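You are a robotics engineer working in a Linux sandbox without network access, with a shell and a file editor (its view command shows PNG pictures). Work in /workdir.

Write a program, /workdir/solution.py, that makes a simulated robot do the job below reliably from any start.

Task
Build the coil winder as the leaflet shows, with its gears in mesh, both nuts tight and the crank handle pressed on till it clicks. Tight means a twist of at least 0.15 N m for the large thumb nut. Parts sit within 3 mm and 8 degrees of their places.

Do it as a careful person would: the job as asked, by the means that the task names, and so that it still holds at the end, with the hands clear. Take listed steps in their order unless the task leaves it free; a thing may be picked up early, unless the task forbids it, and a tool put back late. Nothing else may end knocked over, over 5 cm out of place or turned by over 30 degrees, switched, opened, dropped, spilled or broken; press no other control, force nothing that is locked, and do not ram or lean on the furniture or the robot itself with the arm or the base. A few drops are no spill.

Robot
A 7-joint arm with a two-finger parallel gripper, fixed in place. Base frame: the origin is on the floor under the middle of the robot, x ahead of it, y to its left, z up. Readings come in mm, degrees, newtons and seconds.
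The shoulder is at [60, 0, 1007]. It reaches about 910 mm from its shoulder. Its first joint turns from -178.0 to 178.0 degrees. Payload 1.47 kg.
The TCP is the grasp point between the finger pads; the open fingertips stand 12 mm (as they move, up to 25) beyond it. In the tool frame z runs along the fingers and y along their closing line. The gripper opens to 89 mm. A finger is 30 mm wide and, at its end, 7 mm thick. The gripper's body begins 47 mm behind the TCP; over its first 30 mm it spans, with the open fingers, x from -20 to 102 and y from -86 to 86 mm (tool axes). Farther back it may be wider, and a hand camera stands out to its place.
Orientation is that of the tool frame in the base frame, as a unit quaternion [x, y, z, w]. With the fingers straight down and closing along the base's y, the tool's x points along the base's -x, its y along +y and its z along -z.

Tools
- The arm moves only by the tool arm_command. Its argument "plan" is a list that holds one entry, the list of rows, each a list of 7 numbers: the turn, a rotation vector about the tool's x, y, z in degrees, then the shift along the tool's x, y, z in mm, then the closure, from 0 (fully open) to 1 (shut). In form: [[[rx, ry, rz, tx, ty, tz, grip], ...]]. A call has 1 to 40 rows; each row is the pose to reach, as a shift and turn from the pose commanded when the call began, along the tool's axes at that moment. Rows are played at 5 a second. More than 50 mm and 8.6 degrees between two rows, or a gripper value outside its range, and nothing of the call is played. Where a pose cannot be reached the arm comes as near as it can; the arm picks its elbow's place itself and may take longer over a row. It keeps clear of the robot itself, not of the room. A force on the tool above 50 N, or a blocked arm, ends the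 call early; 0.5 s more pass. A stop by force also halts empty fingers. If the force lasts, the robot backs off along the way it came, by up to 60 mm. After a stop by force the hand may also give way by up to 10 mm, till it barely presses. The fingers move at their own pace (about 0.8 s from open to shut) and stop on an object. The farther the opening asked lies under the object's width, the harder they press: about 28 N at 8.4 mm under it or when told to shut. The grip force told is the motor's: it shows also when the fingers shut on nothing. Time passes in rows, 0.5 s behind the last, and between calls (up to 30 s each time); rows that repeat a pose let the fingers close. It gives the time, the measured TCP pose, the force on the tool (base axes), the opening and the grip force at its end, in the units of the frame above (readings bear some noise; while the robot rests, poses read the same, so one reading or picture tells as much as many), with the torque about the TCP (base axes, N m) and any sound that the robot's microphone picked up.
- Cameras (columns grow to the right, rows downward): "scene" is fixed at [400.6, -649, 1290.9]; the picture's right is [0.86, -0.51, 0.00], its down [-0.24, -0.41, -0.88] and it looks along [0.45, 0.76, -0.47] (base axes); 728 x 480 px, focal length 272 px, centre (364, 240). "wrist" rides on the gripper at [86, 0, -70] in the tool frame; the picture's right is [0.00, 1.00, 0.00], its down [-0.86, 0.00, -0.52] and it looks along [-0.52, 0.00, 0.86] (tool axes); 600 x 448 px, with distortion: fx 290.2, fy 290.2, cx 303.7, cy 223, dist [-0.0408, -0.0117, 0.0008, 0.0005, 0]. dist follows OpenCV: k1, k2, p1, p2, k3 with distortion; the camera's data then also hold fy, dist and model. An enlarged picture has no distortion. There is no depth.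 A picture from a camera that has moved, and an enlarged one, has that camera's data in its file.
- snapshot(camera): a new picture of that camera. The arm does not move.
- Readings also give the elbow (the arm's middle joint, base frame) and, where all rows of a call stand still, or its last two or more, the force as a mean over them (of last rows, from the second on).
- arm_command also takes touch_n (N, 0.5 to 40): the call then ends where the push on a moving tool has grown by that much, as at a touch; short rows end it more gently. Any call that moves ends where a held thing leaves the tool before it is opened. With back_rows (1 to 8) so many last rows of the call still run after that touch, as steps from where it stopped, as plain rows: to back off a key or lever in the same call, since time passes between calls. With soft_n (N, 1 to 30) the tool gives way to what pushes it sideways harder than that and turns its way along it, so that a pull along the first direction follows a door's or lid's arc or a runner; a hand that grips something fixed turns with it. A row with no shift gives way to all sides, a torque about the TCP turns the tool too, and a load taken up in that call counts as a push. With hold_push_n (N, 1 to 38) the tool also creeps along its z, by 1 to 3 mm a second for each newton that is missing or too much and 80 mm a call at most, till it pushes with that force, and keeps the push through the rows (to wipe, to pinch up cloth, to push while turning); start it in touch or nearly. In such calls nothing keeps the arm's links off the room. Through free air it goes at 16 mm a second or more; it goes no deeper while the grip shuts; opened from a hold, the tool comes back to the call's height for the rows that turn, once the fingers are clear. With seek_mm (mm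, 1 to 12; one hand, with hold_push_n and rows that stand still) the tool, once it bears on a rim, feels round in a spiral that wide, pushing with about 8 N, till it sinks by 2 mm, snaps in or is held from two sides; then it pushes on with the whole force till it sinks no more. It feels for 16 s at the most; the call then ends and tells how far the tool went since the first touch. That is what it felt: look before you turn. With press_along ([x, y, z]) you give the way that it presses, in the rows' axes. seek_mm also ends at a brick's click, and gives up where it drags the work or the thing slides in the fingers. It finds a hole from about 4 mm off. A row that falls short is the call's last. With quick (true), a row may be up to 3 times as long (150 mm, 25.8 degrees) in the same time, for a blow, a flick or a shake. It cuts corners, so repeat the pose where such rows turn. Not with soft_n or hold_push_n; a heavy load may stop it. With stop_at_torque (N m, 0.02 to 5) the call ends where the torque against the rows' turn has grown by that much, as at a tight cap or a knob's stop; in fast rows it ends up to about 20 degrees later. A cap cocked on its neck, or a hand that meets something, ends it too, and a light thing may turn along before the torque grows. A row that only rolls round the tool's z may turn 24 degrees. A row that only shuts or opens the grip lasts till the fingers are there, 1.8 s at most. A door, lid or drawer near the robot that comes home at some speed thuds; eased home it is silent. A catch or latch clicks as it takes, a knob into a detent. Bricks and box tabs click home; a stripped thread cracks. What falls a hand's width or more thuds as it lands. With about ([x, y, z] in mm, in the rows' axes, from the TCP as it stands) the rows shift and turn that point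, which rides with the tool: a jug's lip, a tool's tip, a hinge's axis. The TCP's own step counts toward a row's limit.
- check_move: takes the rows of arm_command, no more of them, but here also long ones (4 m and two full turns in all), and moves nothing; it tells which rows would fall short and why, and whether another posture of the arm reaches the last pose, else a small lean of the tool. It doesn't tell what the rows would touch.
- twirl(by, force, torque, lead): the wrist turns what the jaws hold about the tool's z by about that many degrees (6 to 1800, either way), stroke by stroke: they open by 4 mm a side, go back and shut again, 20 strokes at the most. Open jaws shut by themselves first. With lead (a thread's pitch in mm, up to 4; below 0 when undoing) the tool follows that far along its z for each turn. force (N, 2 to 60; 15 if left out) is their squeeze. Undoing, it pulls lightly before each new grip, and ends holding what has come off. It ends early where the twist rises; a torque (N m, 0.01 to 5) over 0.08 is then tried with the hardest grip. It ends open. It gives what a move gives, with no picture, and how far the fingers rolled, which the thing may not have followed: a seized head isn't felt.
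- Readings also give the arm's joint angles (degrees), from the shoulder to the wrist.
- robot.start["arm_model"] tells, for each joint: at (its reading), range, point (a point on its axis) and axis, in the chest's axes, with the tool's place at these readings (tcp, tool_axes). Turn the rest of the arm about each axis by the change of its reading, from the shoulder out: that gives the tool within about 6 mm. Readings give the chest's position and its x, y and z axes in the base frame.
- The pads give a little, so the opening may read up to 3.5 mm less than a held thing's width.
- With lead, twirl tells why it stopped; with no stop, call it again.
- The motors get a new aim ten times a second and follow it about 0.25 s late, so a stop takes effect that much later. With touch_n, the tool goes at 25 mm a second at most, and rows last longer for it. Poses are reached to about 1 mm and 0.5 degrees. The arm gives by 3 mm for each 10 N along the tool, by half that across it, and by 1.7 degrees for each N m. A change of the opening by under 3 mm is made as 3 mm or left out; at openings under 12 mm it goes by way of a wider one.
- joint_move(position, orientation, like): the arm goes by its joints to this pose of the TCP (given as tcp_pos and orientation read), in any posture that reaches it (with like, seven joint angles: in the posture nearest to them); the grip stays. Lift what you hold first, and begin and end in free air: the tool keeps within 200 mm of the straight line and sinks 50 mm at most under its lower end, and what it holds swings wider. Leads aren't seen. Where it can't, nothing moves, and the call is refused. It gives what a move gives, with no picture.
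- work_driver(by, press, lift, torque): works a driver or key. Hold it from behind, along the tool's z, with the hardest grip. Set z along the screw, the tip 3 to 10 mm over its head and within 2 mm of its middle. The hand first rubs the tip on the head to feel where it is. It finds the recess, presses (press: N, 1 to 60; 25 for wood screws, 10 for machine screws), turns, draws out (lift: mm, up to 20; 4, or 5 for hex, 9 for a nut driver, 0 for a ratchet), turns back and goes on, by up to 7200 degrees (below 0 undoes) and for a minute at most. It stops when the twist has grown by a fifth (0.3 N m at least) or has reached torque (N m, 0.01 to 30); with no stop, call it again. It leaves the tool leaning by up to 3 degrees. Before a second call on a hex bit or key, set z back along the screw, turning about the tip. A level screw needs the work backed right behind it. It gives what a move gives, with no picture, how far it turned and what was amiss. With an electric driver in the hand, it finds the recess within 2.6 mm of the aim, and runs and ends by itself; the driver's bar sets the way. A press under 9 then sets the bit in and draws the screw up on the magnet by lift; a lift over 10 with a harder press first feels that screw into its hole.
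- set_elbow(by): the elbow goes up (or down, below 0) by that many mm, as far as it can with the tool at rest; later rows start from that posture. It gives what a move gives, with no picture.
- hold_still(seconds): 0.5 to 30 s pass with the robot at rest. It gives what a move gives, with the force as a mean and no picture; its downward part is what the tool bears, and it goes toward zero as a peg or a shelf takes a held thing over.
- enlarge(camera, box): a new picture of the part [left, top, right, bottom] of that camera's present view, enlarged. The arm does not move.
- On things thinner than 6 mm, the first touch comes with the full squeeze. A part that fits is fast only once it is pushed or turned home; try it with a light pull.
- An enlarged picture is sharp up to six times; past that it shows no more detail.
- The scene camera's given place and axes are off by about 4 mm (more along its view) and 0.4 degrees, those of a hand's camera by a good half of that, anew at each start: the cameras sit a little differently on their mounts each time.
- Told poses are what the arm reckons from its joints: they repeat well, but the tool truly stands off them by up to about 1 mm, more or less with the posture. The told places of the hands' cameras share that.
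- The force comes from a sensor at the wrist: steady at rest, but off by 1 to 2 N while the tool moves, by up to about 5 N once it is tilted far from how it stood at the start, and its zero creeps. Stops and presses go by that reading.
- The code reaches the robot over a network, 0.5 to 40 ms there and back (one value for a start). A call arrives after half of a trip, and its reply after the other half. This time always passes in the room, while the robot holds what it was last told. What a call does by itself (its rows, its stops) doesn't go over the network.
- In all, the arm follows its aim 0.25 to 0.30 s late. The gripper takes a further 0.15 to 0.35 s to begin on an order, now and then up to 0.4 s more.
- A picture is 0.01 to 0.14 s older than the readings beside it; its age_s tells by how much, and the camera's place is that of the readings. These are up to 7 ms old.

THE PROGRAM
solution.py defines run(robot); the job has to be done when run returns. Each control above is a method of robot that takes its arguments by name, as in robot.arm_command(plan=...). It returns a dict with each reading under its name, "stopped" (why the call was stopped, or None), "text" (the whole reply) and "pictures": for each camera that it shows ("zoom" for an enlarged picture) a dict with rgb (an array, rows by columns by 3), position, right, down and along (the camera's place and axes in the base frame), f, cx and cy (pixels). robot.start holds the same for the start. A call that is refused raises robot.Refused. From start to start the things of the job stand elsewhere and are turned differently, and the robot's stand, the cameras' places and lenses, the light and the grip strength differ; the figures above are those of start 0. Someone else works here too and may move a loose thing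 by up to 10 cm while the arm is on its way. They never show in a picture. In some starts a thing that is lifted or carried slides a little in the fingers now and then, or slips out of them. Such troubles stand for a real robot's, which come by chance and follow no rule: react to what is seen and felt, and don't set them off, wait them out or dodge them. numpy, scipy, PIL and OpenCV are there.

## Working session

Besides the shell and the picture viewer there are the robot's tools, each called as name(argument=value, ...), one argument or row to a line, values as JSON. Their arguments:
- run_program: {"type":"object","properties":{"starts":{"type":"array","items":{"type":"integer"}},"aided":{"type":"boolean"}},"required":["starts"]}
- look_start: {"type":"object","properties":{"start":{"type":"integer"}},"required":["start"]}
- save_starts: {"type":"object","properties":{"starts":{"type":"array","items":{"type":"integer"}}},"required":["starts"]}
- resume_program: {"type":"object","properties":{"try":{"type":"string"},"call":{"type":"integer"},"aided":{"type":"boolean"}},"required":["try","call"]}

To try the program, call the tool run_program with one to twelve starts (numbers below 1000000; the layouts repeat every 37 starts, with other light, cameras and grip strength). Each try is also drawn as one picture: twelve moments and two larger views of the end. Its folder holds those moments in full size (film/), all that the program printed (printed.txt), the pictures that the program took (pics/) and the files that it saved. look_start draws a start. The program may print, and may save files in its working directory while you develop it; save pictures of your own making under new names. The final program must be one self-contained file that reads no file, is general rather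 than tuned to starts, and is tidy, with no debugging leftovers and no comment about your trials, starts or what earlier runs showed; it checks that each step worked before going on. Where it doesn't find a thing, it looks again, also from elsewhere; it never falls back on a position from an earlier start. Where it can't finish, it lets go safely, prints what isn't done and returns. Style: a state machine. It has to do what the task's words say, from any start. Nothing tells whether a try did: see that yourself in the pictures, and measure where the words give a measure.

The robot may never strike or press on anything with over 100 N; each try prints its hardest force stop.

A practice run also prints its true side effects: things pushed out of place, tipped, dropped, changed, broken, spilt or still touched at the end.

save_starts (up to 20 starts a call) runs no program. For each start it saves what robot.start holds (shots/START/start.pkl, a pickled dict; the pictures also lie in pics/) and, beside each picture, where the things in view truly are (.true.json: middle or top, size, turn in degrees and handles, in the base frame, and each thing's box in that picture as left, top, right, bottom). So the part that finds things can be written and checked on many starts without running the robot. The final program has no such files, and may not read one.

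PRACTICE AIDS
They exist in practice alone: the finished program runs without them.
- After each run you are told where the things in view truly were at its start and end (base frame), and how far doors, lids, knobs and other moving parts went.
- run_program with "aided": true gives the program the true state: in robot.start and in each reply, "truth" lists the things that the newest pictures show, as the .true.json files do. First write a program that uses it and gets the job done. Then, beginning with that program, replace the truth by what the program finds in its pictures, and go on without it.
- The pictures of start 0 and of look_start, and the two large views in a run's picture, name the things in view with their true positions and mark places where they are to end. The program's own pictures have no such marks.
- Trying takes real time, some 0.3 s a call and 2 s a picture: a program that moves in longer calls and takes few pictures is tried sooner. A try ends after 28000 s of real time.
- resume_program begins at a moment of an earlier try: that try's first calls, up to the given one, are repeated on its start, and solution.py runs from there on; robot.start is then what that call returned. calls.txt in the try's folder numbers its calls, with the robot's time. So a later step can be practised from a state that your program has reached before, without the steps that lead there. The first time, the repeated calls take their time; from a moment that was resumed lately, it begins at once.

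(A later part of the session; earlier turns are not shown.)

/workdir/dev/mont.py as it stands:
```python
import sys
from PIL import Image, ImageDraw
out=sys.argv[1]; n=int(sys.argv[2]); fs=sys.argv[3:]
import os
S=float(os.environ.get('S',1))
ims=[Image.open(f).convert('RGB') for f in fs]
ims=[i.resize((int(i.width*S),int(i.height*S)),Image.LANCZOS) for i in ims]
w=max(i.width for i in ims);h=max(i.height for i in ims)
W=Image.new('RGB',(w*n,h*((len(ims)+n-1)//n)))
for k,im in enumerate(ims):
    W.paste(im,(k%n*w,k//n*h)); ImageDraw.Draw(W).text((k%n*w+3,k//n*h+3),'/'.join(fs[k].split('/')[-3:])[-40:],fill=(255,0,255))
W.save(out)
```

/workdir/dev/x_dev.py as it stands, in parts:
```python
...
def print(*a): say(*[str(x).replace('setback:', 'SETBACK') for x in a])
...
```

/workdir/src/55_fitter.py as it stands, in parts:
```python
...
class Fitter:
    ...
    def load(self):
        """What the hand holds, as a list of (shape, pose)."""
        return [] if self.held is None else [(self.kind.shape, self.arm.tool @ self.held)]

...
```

run_program(
  starts=[20,21,22,23,24,25,26,27],
)

```text
start 20: the program ran to its end; ended at 804 s after 472 calls; force stops 0; side effects: none; picture: runs/039_start20/film.png
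truly, at the start (base frame, mm): winder base middle [533.0, 168.0, 755.0], turned -46.0 degrees; orange crank gear middle [603.0, 408.0, 752.0], turned -132.0 degrees; teal double gear middle [613.0, 538.0, 741.0], turned 151.0 degrees; purple riser middle [520.0, 320.0, 736.0], turned -156.0 degrees; yellow spindle gear middle [500.0, 491.0, 746.0], turned 178.0 degrees; walnut top plate middle [642.0, -61.0, 745.0], turned -90.0 degrees; white pillar middle [621.0, 315.0, 743.0], turned -39.0 degrees; white pillar middle [429.0, 412.0, 743.0], turned -57.0 degrees; red hand wheel middle [466.0, -16.0, 743.0], turned -14.0 degrees; blue bobbin middle [420.0, -138.0, 746.0], turned -21.0 degrees; large thumb nut middle [487.0, -85.0, 737.0], turned -20.0 degrees; large thumb nut middle [543.0, -52.0, 737.0], turned -136.0 degrees; black crank handle middle [512.0, -199.0, 739.0], turned -94.0 degrees; plate rest middle [642.0, -61.0, 736.0], turned -90.0 degrees; turntable leaflet middle [821.0, -35.0, 863.0], turned 90.0 degrees
truly, at the end (base frame, mm): winder base middle [533.0, 167.0, 755.0], turned -46.0 degrees; orange crank gear middle [507.0, 195.0, 766.0], turned -168.0 degrees; teal double gear middle [533.0, 167.0, 754.0], turned 66.0 degrees; yellow spindle gear middle [560.0, 140.0, 772.0], turned 103.0 degrees; walnut top plate middle [533.0, 166.0, 771.0], turned -46.0 degrees; white pillar middle [472.0, 231.0, 755.0], turned -155.0 degrees; red hand wheel middle [507.0, 194.0, 789.0], turned 130.0 degrees; blue bobbin middle [560.0, 140.0, 792.0], turned -77.0 degrees; large thumb nut middle [595.0, 104.0, 780.0], turned 154.0 degrees; large thumb nut middle [472.0, 230.0, 780.0], turned 10.0 degrees; black crank handle middle [494.0, 210.0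, 802.0], turned 20.0 degrees; plate rest middle [641.0, -61.0, 736.0], turned -90.0 degrees; turntable leaflet middle [821.0, -35.0, 863.0], turned 90.0 degrees; winder leaflet middle [819.0, 390.0, 863.0], turned -90.0 degrees
the nut at the orange end is tight at 0.28 N m
the nut at the yellow end is tight at 0.28 N m
the handle has clicked home
the coil winder is built

start 21: the program ran to its end; ended at 836 s after 492 calls; force stops 0; side effects: none; picture: runs/039_start21/film.png
truly, at the start (base frame, mm): winder base middle [518.0, 440.0, 755.0], turned -46.0 degrees; orange crank gear middle [333.0, 464.0, 752.0], turned 136.0 degrees; teal double gear middle [316.0, 660.0, 741.0], turned 165.0 degrees; purple riser middle [302.0, 547.0, 736.0], turned 11.0 degrees; yellow spindle gear middle [384.0, 427.0, 746.0], turned -53.0 degrees; walnut top plate middle [733.0, 271.0, 745.0], turned -46.0 degrees; white pillar middle [361.0, 579.0, 743.0], turned 58.0 degrees; white pillar middle [410.0, 379.0, 743.0], turned -146.0 degrees; red hand wheel middle [366.0, 335.0, 743.0], turned -39.0 degrees; blue bobbin middle [531.0, 257.0, 746.0], turned -138.0 degrees; large thumb nut middle [637.0, 191.0, 737.0], turned -7.0 degrees; large thumb nut middle [615.0, 250.0, 737.0], turned -106.0 degrees; black crank handle middle [703.0, 154.0, 739.0], turned -154.0 degrees; plate rest middle [733.0, 271.0, 736.0], turned -46.0 degrees
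truly, at the end (base frame, mm): winder base middle [518.0, 439.0, 755.0], turned -46.0 degrees; orange crank gear middle [491.0, 467.0, 766.0], turned 14.0 degrees; teal double gear middle [518.0, 439.0, 754.0], turned 154.0 degrees; yellow spindle gear middle [544.0, 412.0, 772.0], turned -90.0 degrees; walnut top plate middle [518.0, 440.0, 771.0], turned -46.0 degrees; white pillar middle [457.0, 503.0, 755.0], turned -72.0 degrees; red hand wheel middle [491.0, 467.0, 789.0], turned 134.0 degrees; blue bobbin middle [544.0, 412.0, 792.0], turned 150.0 degrees; large thumb nut middle [578.0, 376.0, 780.0], turned 146.0 degrees; large thumb nut middle [457.0, 503.0, 780.0], turned 41.0 degrees; black crank handle middle [478.0, 481.0, 802.0], turned -99.0 degrees; winder leaflet middle [515.0, 713.0, 863.0], turned -45.0 degrees; plate rest middle [734.0, 272.0, 736.0], turned -46.0 degrees; turntable leaflet middle [818.0, 415.0, 863.0], turned 135.0 degrees
setback: the arm stopped on its way: stopped in row 5: the held thing left the tool; the commanded pose is now the measured one
the nut at the orange end is tight at 0.25 N m
the nut at the yellow end is tight at 0.28 N m
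the handle has clicked home
the coil winder is built

start 22: the program ran to its end; ended at 1006 s after 566 calls; force stops 0; side effects: cw handle on the floor; picture: runs/039_start22/film.png
truly, at the start (base frame, mm): winder base middle [508.0, 326.0, 755.0], turned 101.0 degrees; orange crank gear middle [501.0, 512.0, 752.0], turned 19.0 degrees; teal double gear middle [384.0, 497.0, 741.0], turned -114.0 degrees; purple riser middle [364.0, 168.0, 736.0], turned -38.0 degrees; yellow spindle gear middle [369.0, 585.0, 746.0], turned 129.0 degrees; walnut top plate middle [531.0, 54.0, 745.0], turned -97.0 degrees; white pillar middle [363.0, 75.0, 743.0], turned -26.0 degrees; white pillar middle [392.0, 231.0, 743.0], turned 176.0 degrees; red hand wheel middle [368.0, 350.0, 743.0], turned -163.0 degrees; blue bobbin middle [457.0, -46.0, 746.0], turned 28.0 degrees; large thumb nut middle [444.0, 170.0, 737.0], turned 101.0 degrees; large thumb nut middle [385.0, -33.0, 737.0], turned 118.0 degrees; black crank handle middle [436.0, 64.0, 739.0], turned 21.0 degrees; red fuse middle [489.0, -270.0, 747.0], turned -90.0 degrees; blue fuse middle [489.0, -310.0, 747.0], turned -90.0 degrees; nylon standoff middle [370.0, -305.0, 736.0], turned -90.0 degrees
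truly, at the end (base frame, mm): winder base middle [508.0, 326.0, 755.0], turned 101.0 degrees; orange crank gear middle [515.0, 289.0, 766.0], turned 41.0 degrees; teal double gear middle [508.0, 326.0, 754.0], turned -70.0 degrees; yellow spindle gear middle [501.0, 364.0, 772.0], turned 142.0 degrees; walnut top plate middle [508.0, 327.0, 771.0], turned -79.0 degrees; red hand wheel middle [516.0, 289.0, 789.0], turned -79.0 degrees; blue bobbin middle [501.0, 364.0, 792.0], turned 142.0 degrees; large thumb nut middle [525.0, 240.0, 780.0], turned 165.0 degrees; large thumb nut middle [491.0, 413.0, 780.0], turned -57.0 degrees; winder leaflet middle [719.0, 440.0, 863.0], turned -90.0 degrees; plate rest middle [531.0, 54.0, 736.0], turned -97.0 degrees
setback: the arm stopped on its way: stopped in row 6: the held thing left the tool; the commanded pose is now the measured one
the nut at the orange end is tight at 0.25 N m
the nut at the yellow end is tight at 0.28 N m
setback: the fingers met something on their way to the handle
setback: the arm stopped on its way: stopped in row 6: the held thing left the tool; the commanded pose is now the measured one
not done: the handle on the wheel

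start 23: the program ran to its end; ended at 804 s after 467 calls; force stops 0; side effects: none; picture: runs/039_start23/film.png
truly, at the start (base frame, mm): winder base middle [561.0, 227.0, 755.0], turned -89.0 degrees; orange crank gear middle [517.0, 485.0, 752.0], turned -17.0 degrees; teal double gear middle [512.0, 581.0, 741.0], turned -108.0 degrees; purple riser middle [490.0, 376.0, 736.0], turned -78.0 degrees; yellow spindle gear middle [477.0, 261.0, 746.0], turned -28.0 degrees; walnut top plate middle [614.0, -26.0, 745.0], turned -102.0 degrees; white pillar middle [413.0, 619.0, 743.0], turned -73.0 degrees; white pillar middle [433.0, 309.0, 743.0], turned -100.0 degrees; red hand wheel middle [420.0, -180.0, 743.0], turned 162.0 degrees; blue bobbin middle [473.0, -92.0, 746.0], turned -43.0 degrees; large thumb nut middle [454.0, 66.0, 737.0], turned -43.0 degrees; large thumb nut middle [453.0, -11.0, 737.0], turned 22.0 degrees; black crank handle middle [532.0, 29.0, 739.0], turned 43.0 degrees; red fuse middle [539.0, -270.0, 747.0], turned -90.0 degrees; nylon standoff middle [420.0, -305.0, 736.0], turned -90.0 degrees; blue fuse middle [539.0, -310.0, 747.0], turned -90.0 degrees
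truly, at the end (base frame, mm): winder base middle [561.0, 226.0, 755.0], turned -89.0 degrees; orange crank gear middle [560.0, 265.0, 766.0], turned -32.0 degrees; teal double gear middle [561.0, 226.0, 754.0], turned -97.0 degrees; yellow spindle gear middle [562.0, 188.0, 772.0], turned -7.0 degrees; walnut top plate middle [561.0, 226.0, 771.0], turned -89.0 degrees; red hand wheel middle [560.0, 264.0, 789.0], turned 88.0 degrees; blue bobbin middle [562.0, 188.0, 792.0], turned 53.0 degrees; large thumb nut middle [559.0, 314.0, 780.0], turned 112.0 degrees; large thumb nut middle [563.0, 138.0, 780.0], turned 163.0 degrees; black crank handle middle [561.0, 284.0, 802.0], turned -59.0 degrees; plate rest middle [614.0, -26.0, 736.0], turned -102.0 degrees; turntable leaflet middle [771.0, 15.0, 863.0], turned 90.0 degrees; winder leaflet middle [772.0, 445.0, 863.0], turned -92.0 degrees
setback: the arm stopped on its way: stopped in row 4: the held thing left the tool; the commanded pose is now the measured one
setback: the pillar is not seen at its place
the nut at the orange end is tight at 0.27 N m
the nut at the yellow end is tight at 0.32 N m
the handle has clicked home
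the coil winder is built

start 24: the program ran to its end; ended at 821 s after 487 calls; force stops 0; side effects: none; picture: runs/039_start24/film.png
truly, at the start (base frame, mm): winder base middle [616.0, 219.0, 755.0], turned -93.0 degrees; orange crank gear middle [448.0, 227.0, 752.0], turned -2.0 degrees; teal double gear middle [643.0, 531.0, 741.0], turned 48.0 degrees; purple riser middle [432.0, 493.0, 736.0], turned -160.0 degrees; yellow spindle gear middle [510.0, 482.0, 746.0], turned 127.0 degrees; walnut top plate middle [618.0, -66.0, 745.0], turned -111.0 degrees; white pillar middle [695.0, 285.0, 743.0], turned -59.0 degrees; white pillar middle [478.0, 330.0, 743.0], turned 7.0 degrees; red hand wheel middle [543.0, 382.0, 743.0], turned 150.0 degrees; blue bobbin middle [487.0, 78.0, 746.0], turned -72.0 degrees; large thumb nut middle [432.0, 310.0, 737.0], turned -173.0 degrees; large thumb nut middle [618.0, 391.0, 737.0], turned -77.0 degrees; black crank handle middle [495.0, -40.0, 739.0], turned 50.0 degrees; plate rest middle [618.0, -66.0, 736.0], turned -111.0 degrees; red fuse middle [589.0, -270.0, 747.0], turned -90.0 degrees; nylon standoff middle [470.0, -305.0, 736.0], turned -90.0 degrees
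truly, at the end (base frame, mm): winder base middle [615.0, 219.0, 755.0], turned -93.0 degrees; orange crank gear middle [616.0, 257.0, 766.0], turned 27.0 degrees; teal double gear middle [615.0, 219.0, 754.0], turned 65.0 degrees; yellow spindle gear middle [613.0, 181.0, 772.0], turned 135.0 degrees; walnut top plate middle [614.0, 220.0, 771.0], turned -93.0 degrees; red hand wheel middle [616.0, 257.0, 789.0], turned 87.0 degrees; blue bobbin middle [613.0, 181.0, 792.0], turned 16.0 degrees; large thumb nut middle [618.0, 307.0, 780.0], turned -70.0 degrees; large thumb nut middle [611.0, 131.0, 780.0], turned 6.0 degrees; black crank handle middle [617.0, 277.0, 802.0], turned 81.0 degrees; plate rest middle [618.0, -66.0, 736.0], turned -111.0 degrees; turntable leaflet middle [821.0, 15.0, 863.0], turned 90.0 degrees; winder leaflet middle [819.0, 440.0, 863.0], turned -90.0 degrees
the nut at the orange end is tight at 0.30 N m
setback: the arm stopped on its way: stopped in row 5: the held thing left the tool; the commanded pose is now the measured one
the nut at the yellow end is tight at 0.25 N m
the handle has clicked home
the coil winder is built

start 25: the program ran to its end; ended at 1030 s after 636 calls; force stops 0; side effects: none; picture: runs/039_start25/film.png
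truly, at the start (base frame, mm): winder base middle [563.0, 408.0, 755.0], turned 139.0 degrees; orange crank gear middle [239.0, 513.0, 752.0], turned 116.0 degrees; teal double gear middle [402.0, 391.0, 741.0], turned -58.0 degrees; purple riser middle [308.0, 564.0, 736.0], turned -77.0 degrees; yellow spindle gear middle [312.0, 400.0, 746.0], turned -122.0 degrees; walnut top plate middle [795.0, 175.0, 745.0], turned -61.0 degrees; white pillar middle [531.0, 320.0, 743.0], turned 118.0 degrees; white pillar middle [427.0, 260.0, 743.0], turned 114.0 degrees; red hand wheel middle [550.0, 228.0, 743.0], turned 44.0 degrees; blue bobbin middle [712.0, 100.0, 746.0], turned -157.0 degrees; large thumb nut middle [623.0, 216.0, 737.0], turned -17.0 degrees; large thumb nut middle [637.0, 83.0, 737.0], turned 44.0 degrees; black crank handle middle [507.0, 161.0, 739.0], turned 61.0 degrees
truly, at the end (base frame, mm): winder base middle [563.0, 408.0, 755.0], turned 139.0 degrees; orange crank gear middle [592.0, 383.0, 766.0], turned 21.0 degrees; teal double gear middle [563.0, 408.0, 754.0], turned -112.0 degrees; yellow spindle gear middle [534.0, 434.0, 772.0], turned 140.0 degrees; walnut top plate middle [563.0, 408.0, 771.0], turned -41.0 degrees; white pillar middle [629.0, 351.0, 755.0], turned 57.0 degrees; white pillar middle [496.0, 466.0, 755.0], turned -88.0 degrees; red hand wheel middle [591.0, 383.0, 789.0], turned -38.0 degrees; blue bobbin middle [534.0, 434.0, 792.0], turned 140.0 degrees; large thumb nut middle [629.0, 350.0, 780.0], turned -33.0 degrees; large thumb nut middle [497.0, 466.0, 780.0], turned 144.0 degrees; black crank handle middle [607.0, 371.0, 802.0], turned 93.0 degrees; winder leaflet middle [579.0, 648.0, 863.0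], turned -46.0 degrees; turntable leaflet middle [888.0, 344.0, 863.0], turned 135.0 degrees; plate rest middle [796.0, 175.0, 736.0], turned -61.0 degrees
setback: the riser is no longer there
setback: the arm stopped on its way: stopped in row 7: the held thing left the tool; the commanded pose is now the measured one
the nut at the orange end is tight at 0.24 N m
the nut at the yellow end is tight at 0.26 N m
the handle has clicked home
the coil winder is built

start 26: the program ran to its end; ended at 931 s after 546 calls; force stops 0; side effects: none; picture: runs/039_start26/film.png
truly, at the start (base frame, mm): winder base middle [500.0, 242.0, 755.0], turned -92.0 degrees; orange crank gear middle [456.0, 595.0, 752.0], turned 69.0 degrees; teal double gear middle [593.0, 418.0, 741.0], turned 104.0 degrees; purple riser middle [496.0, 472.0, 736.0], turned -165.0 degrees; yellow spindle gear middle [386.0, 542.0, 746.0], turned 10.0 degrees; walnut top plate middle [618.0, -14.0, 745.0], turned -91.0 degrees; white pillar middle [516.0, 622.0, 743.0], turned 91.0 degrees; white pillar middle [386.0, 296.0, 743.0], turned 179.0 degrees; red hand wheel middle [395.0, 165.0, 743.0], turned -110.0 degrees; blue bobbin middle [380.0, 79.0, 746.0], turned -53.0 degrees; large thumb nut middle [377.0, 14.0, 737.0], turned 120.0 degrees; large thumb nut middle [459.0, 42.0, 737.0], turned -72.0 degrees; black crank handle middle [420.0, -49.0, 739.0], turned 115.0 degrees; plate rest middle [618.0, -14.0, 736.0], turned -91.0 degrees
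truly, at the end (base frame, mm): winder base middle [500.0, 242.0, 755.0], turned -92.0 degrees; orange crank gear middle [501.0, 280.0, 766.0], turned 27.0 degrees; teal double gear middle [500.0, 242.0, 754.0], turned 38.0 degrees; yellow spindle gear middle [498.0, 203.0, 772.0], turned 18.0 degrees; walnut top plate middle [500.0, 242.0, 771.0], turned -92.0 degrees; white pillar middle [504.0, 330.0, 755.0], turned -143.0 degrees; red hand wheel middle [501.0, 280.0, 789.0], turned 87.0 degrees; blue bobbin middle [499.0, 203.0, 792.0], turned 18.0 degrees; large thumb nut middle [503.0, 330.0, 780.0], turned -30.0 degrees; large thumb nut middle [496.0, 154.0, 780.0], turned 71.0 degrees; black crank handle middle [503.0, 300.0, 802.0], turned 33.0 degrees; plate rest middle [618.0, -14.0, 736.0], turned -91.0 degrees; winder leaflet middle [769.0, 440.0, 863.0], turned -90.0 degrees; turntable leaflet middle [771.0, 15.0, 863.0], turned 90.0 degrees
setback: the pillar is no longer there
the nut at the orange end is tight at 0.29 N m
the nut at the yellow end is tight at 0.25 N m
the handle has clicked home
the coil winder is built

start 27: the program ran to its end; ended at 1021 s after 665 calls; force stops 0; side effects: none; picture: runs/039_start27/film.png
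truly, at the start (base frame, mm): winder base middle [596.0, 326.0, 755.0], turned 92.0 degrees; orange crank gear middle [485.0, 226.0, 752.0], turned -126.0 degrees; teal double gear middle [584.0, 659.0, 741.0], turned -124.0 degrees; purple riser middle [408.0, 481.0, 736.0], turned -58.0 degrees; yellow spindle gear middle [448.0, 398.0, 746.0], turned -66.0 degrees; walnut top plate middle [596.0, 71.0, 745.0], turned -86.0 degrees; white pillar middle [497.0, 535.0, 743.0], turned -15.0 degrees; white pillar middle [390.0, 529.0, 743.0], turned 178.0 degrees; red hand wheel middle [498.0, 117.0, 743.0], turned 78.0 degrees; blue bobbin middle [394.0, -7.0, 746.0], turned -54.0 degrees; large thumb nut middle [401.0, 126.0, 737.0], turned 96.0 degrees; large thumb nut middle [403.0, 73.0, 737.0], turned -176.0 degrees; black crank handle middle [421.0, 315.0, 739.0], turned 86.0 degrees
truly, at the end (base frame, mm): winder base middle [596.0, 326.0, 755.0], turned 92.0 degrees; orange crank gear middle [597.0, 288.0, 766.0], turned -87.0 degrees; teal double gear middle [596.0, 326.0, 754.0], turned -88.0 degrees; yellow spindle gear middle [595.0, 365.0, 772.0], turned -28.0 degrees; walnut top plate middle [595.0, 326.0, 771.0], turned -88.0 degrees; red hand wheel middle [597.0, 288.0, 789.0], turned -147.0 degrees; blue bobbin middle [595.0, 365.0, 792.0], turned 33.0 degrees; large thumb nut middle [593.0, 414.0, 780.0], turned -124.0 degrees; large thumb nut middle [599.0, 238.0, 780.0], turned -22.0 degrees; black crank handle middle [581.0, 277.0, 802.0], turned -33.0 degrees; plate rest middle [596.0, 71.0, 736.0], turned -86.0 degrees; turntable leaflet middle [771.0, 115.0, 863.0], turned 90.0 degrees; winder leaflet middle [769.0, 540.0, 863.0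], turned -90.0 degrees
the nut at the orange end is tight at 0.28 N m
the nut at the yellow end is tight at 0.28 N m
setback: the wheel is no longer there
the handle has clicked home
the coil winder is built
```

```bash
cd /workdir; sed -n '440,500p' runs/039_start22/calls.txt | cut -c1-110 | tr '\n' ';'; echo; ls runs/039_start22/pics/*.png | tail -62 | xargs -n1 basename | tr '\n' ' '; ls runs/039_start22
```

```text
440 747.7 s arm_command;441 748.6 s arm_command;442 749.5 s arm_command;443 749.6 s enlarge;444 751.1 s arm_command;445 753.0 s arm_command;446 753.0 s enlarge;447 757.8 s arm_command;448 757.8 s enlarge;449 760.8 s arm_command;450 763.7 s arm_command;451 765.0 s arm_command;452 767.0 s arm_command;453 767.0 s snapshot;454 771.1 s arm_command;455 771.2 s snapshot;456 771.3 s enlarge;457 778.2 s arm_command;458 781.7 s arm_command;459 782.6 s arm_command;460 784.9 s arm_command;461 787.5 s hold_still;462 787.5 s snapshot;463 792.8 s arm_command;464 792.9 s snapshot;465 793.0 s enlarge;466 801.1 s arm_command;467 804.4 s arm_command;468 805.4 s arm_command;469 806.3 s arm_command;470 806.3 s enlarge;471 807.8 s arm_command;472 809.8 s arm_command;473 809.8 s enlarge;474 818.5 s arm_command;475 820.3 s arm_command;476 821.9 s arm_command;477 822.8 s arm_command;478 825.3 s hold_still;479 825.3 s snapshot;480 830.5 s arm_command;481 830.6 s snapshot;482 830.9 s enlarge;483 833.1 s arm_command;484 835.4 s joint_move;485 837.3 s arm_command;486 837.3 s snapshot;487 841.3 s arm_command;488 841.3 s snapshot;489 845.2 s arm_command;490 845.2 s snapshot;491 847.8 s arm_command;492 847.8 s snapshot;493 851.5 s arm_command;494 851.5 s snapshot;495 855.7 s arm_command;496 855.7 s snapshot;497 860.0 s arm_command;498 860.0 s snapshot;499 866.5 s arm_command;500 866.5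 s snapshot;
476_wrist.png 477_zoom.png 481_wrist.png 482_zoom.png 484_wrist.png 485_zoom.png 490_zoom.png 493_zoom.png 495_zoom.png 501_wrist.png 503_wrist.png 504_zoom.png 510_wrist.png 512_wrist.png 513_zoom.png 518_zoom.png 522_zoom.png 528_wrist.png 530_wrist.png 531_zoom.png 535_wrist.png 537_wrist.png 539_wrist.png 541_wrist.png 544_wrist.png 546_wrist.png 548_wrist.png 550_wrist.png 551_zoom.png 552_zoom.png 554_wrist.png 555_zoom.png 557_wrist.png 558_zoom.png 560_wrist.png 561_zoom.png 566_wrist.png 568_wrist.png 570_wrist.png 572_wrist.png 574_wrist.png 576_wrist.png 578_wrist.png 580_wrist.png 581_zoom.png 584_wrist.png 585_zoom.png 589_wrist.png 590_zoom.png 592_wrist.png 593_zoom.png 595_wrist.png 596_zoom.png 598_wrist.png 599_zoom.png 603_wrist.png 605_wrist.png 607_wrist.png 609_wrist.png 611_wrist.png 613_wrist.png 615_wrist.png calls.txt
film
film.png
pics
printed.txt
solution.py
```

```bash
cd /workdir/runs/039_start22/pics && S=0.6 python3 /workdir/dev/mont.py /tmp/m1.png 4 503_wrist.png 504_zoom.png 510_wrist.png 512_wrist.png 513_zoom.png 518_zoom.png 522_zoom.png 528_wrist.png 530_wrist.png 531_zoom.png 535_wrist.png 548_wrist.png; for f in 503_wrist 512_wrist 518_zoom 522_zoom 528_wrist; do python3 -c "
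import json; d=json.load(open('$f.json')); print('$f', d.get('position'), d.get('along'))"; done
```

```text
503_wrist [578.2, 177.7, 897.9] [-0.5073, -0.0895, -0.8571]
512_wrist [576.6, 181.3, 897.2] [-0.5101, -0.0911, -0.8553]
518_zoom [415.4, 255.4, 789.1] [0.5417, -0.6248, -0.5623]
522_zoom [415.2, 255.2, 853.7] [0.5429, -0.6282, -0.5574]
528_wrist [436.5, 173.1, 958.9] [0.4056, -0.3196, -0.8564]
```

View /tmp/m1.png

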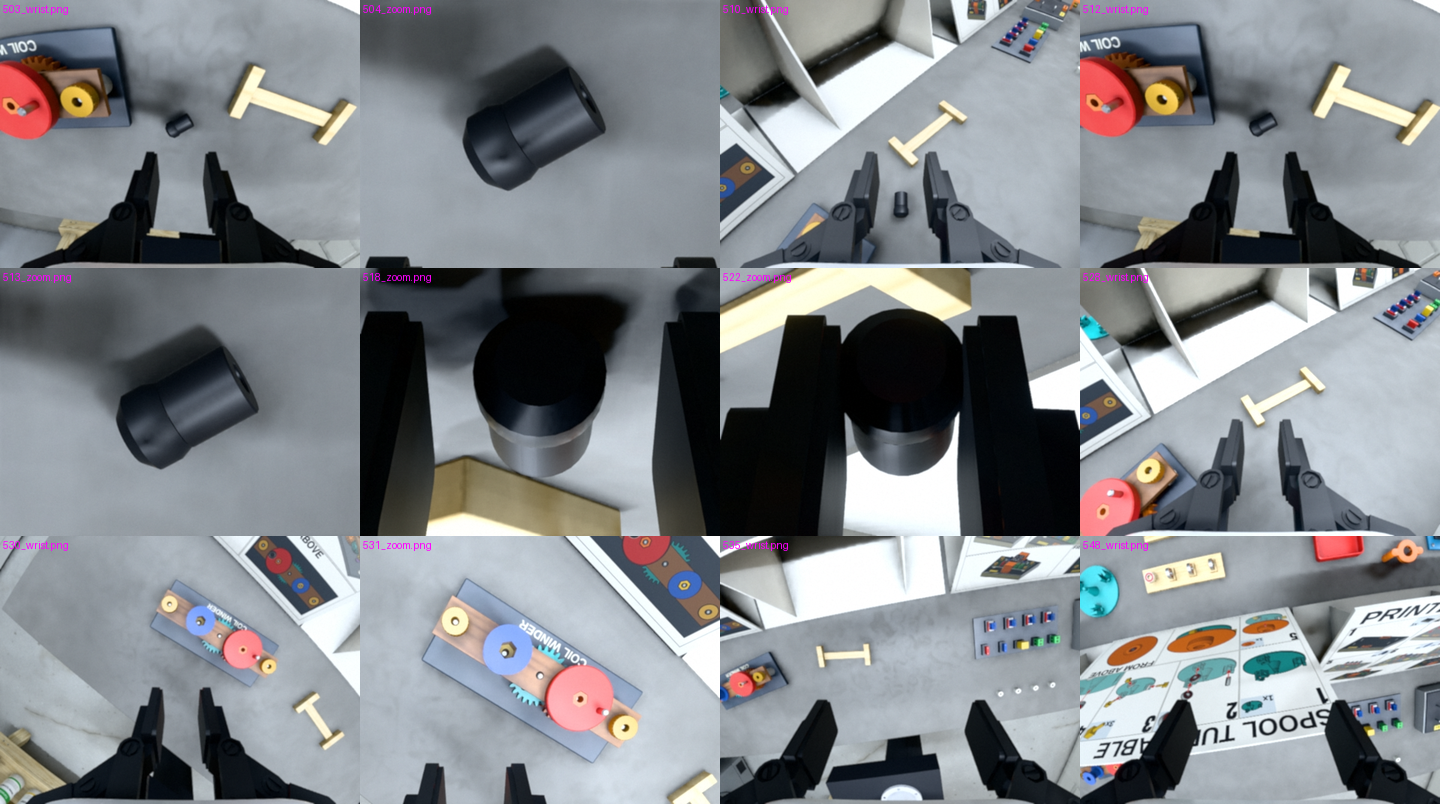

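```bash
cd /workdir && md5sum solution.py && ls && wc -l src/*.py && ls runs | tail -12
```

```text
7d85f3810eeca4c4e3080a0012cefbe2  solution.py
__pycache__
dev
keep
pics
runs
shots
solution.py
src
start0
    21 src/00_head.py
    99 src/10_geometry.py
   115 src/20_shapes.py
   219 src/25_parts.py
   158 src/30_vision.py
   141 src/35_finding.py
   187 src/37_fitting.py
   189 src/40_room.py
   252 src/45_grasps.py
   139 src/50_arm.py
   273 src/55_fitter.py
   335 src/60_job.py
  2128 total
035_start124
036_start128
037_start149
038_start127
039_start20
039_start21
039_start22
039_start23
039_start24
039_start25
039_start26
039_start27
```

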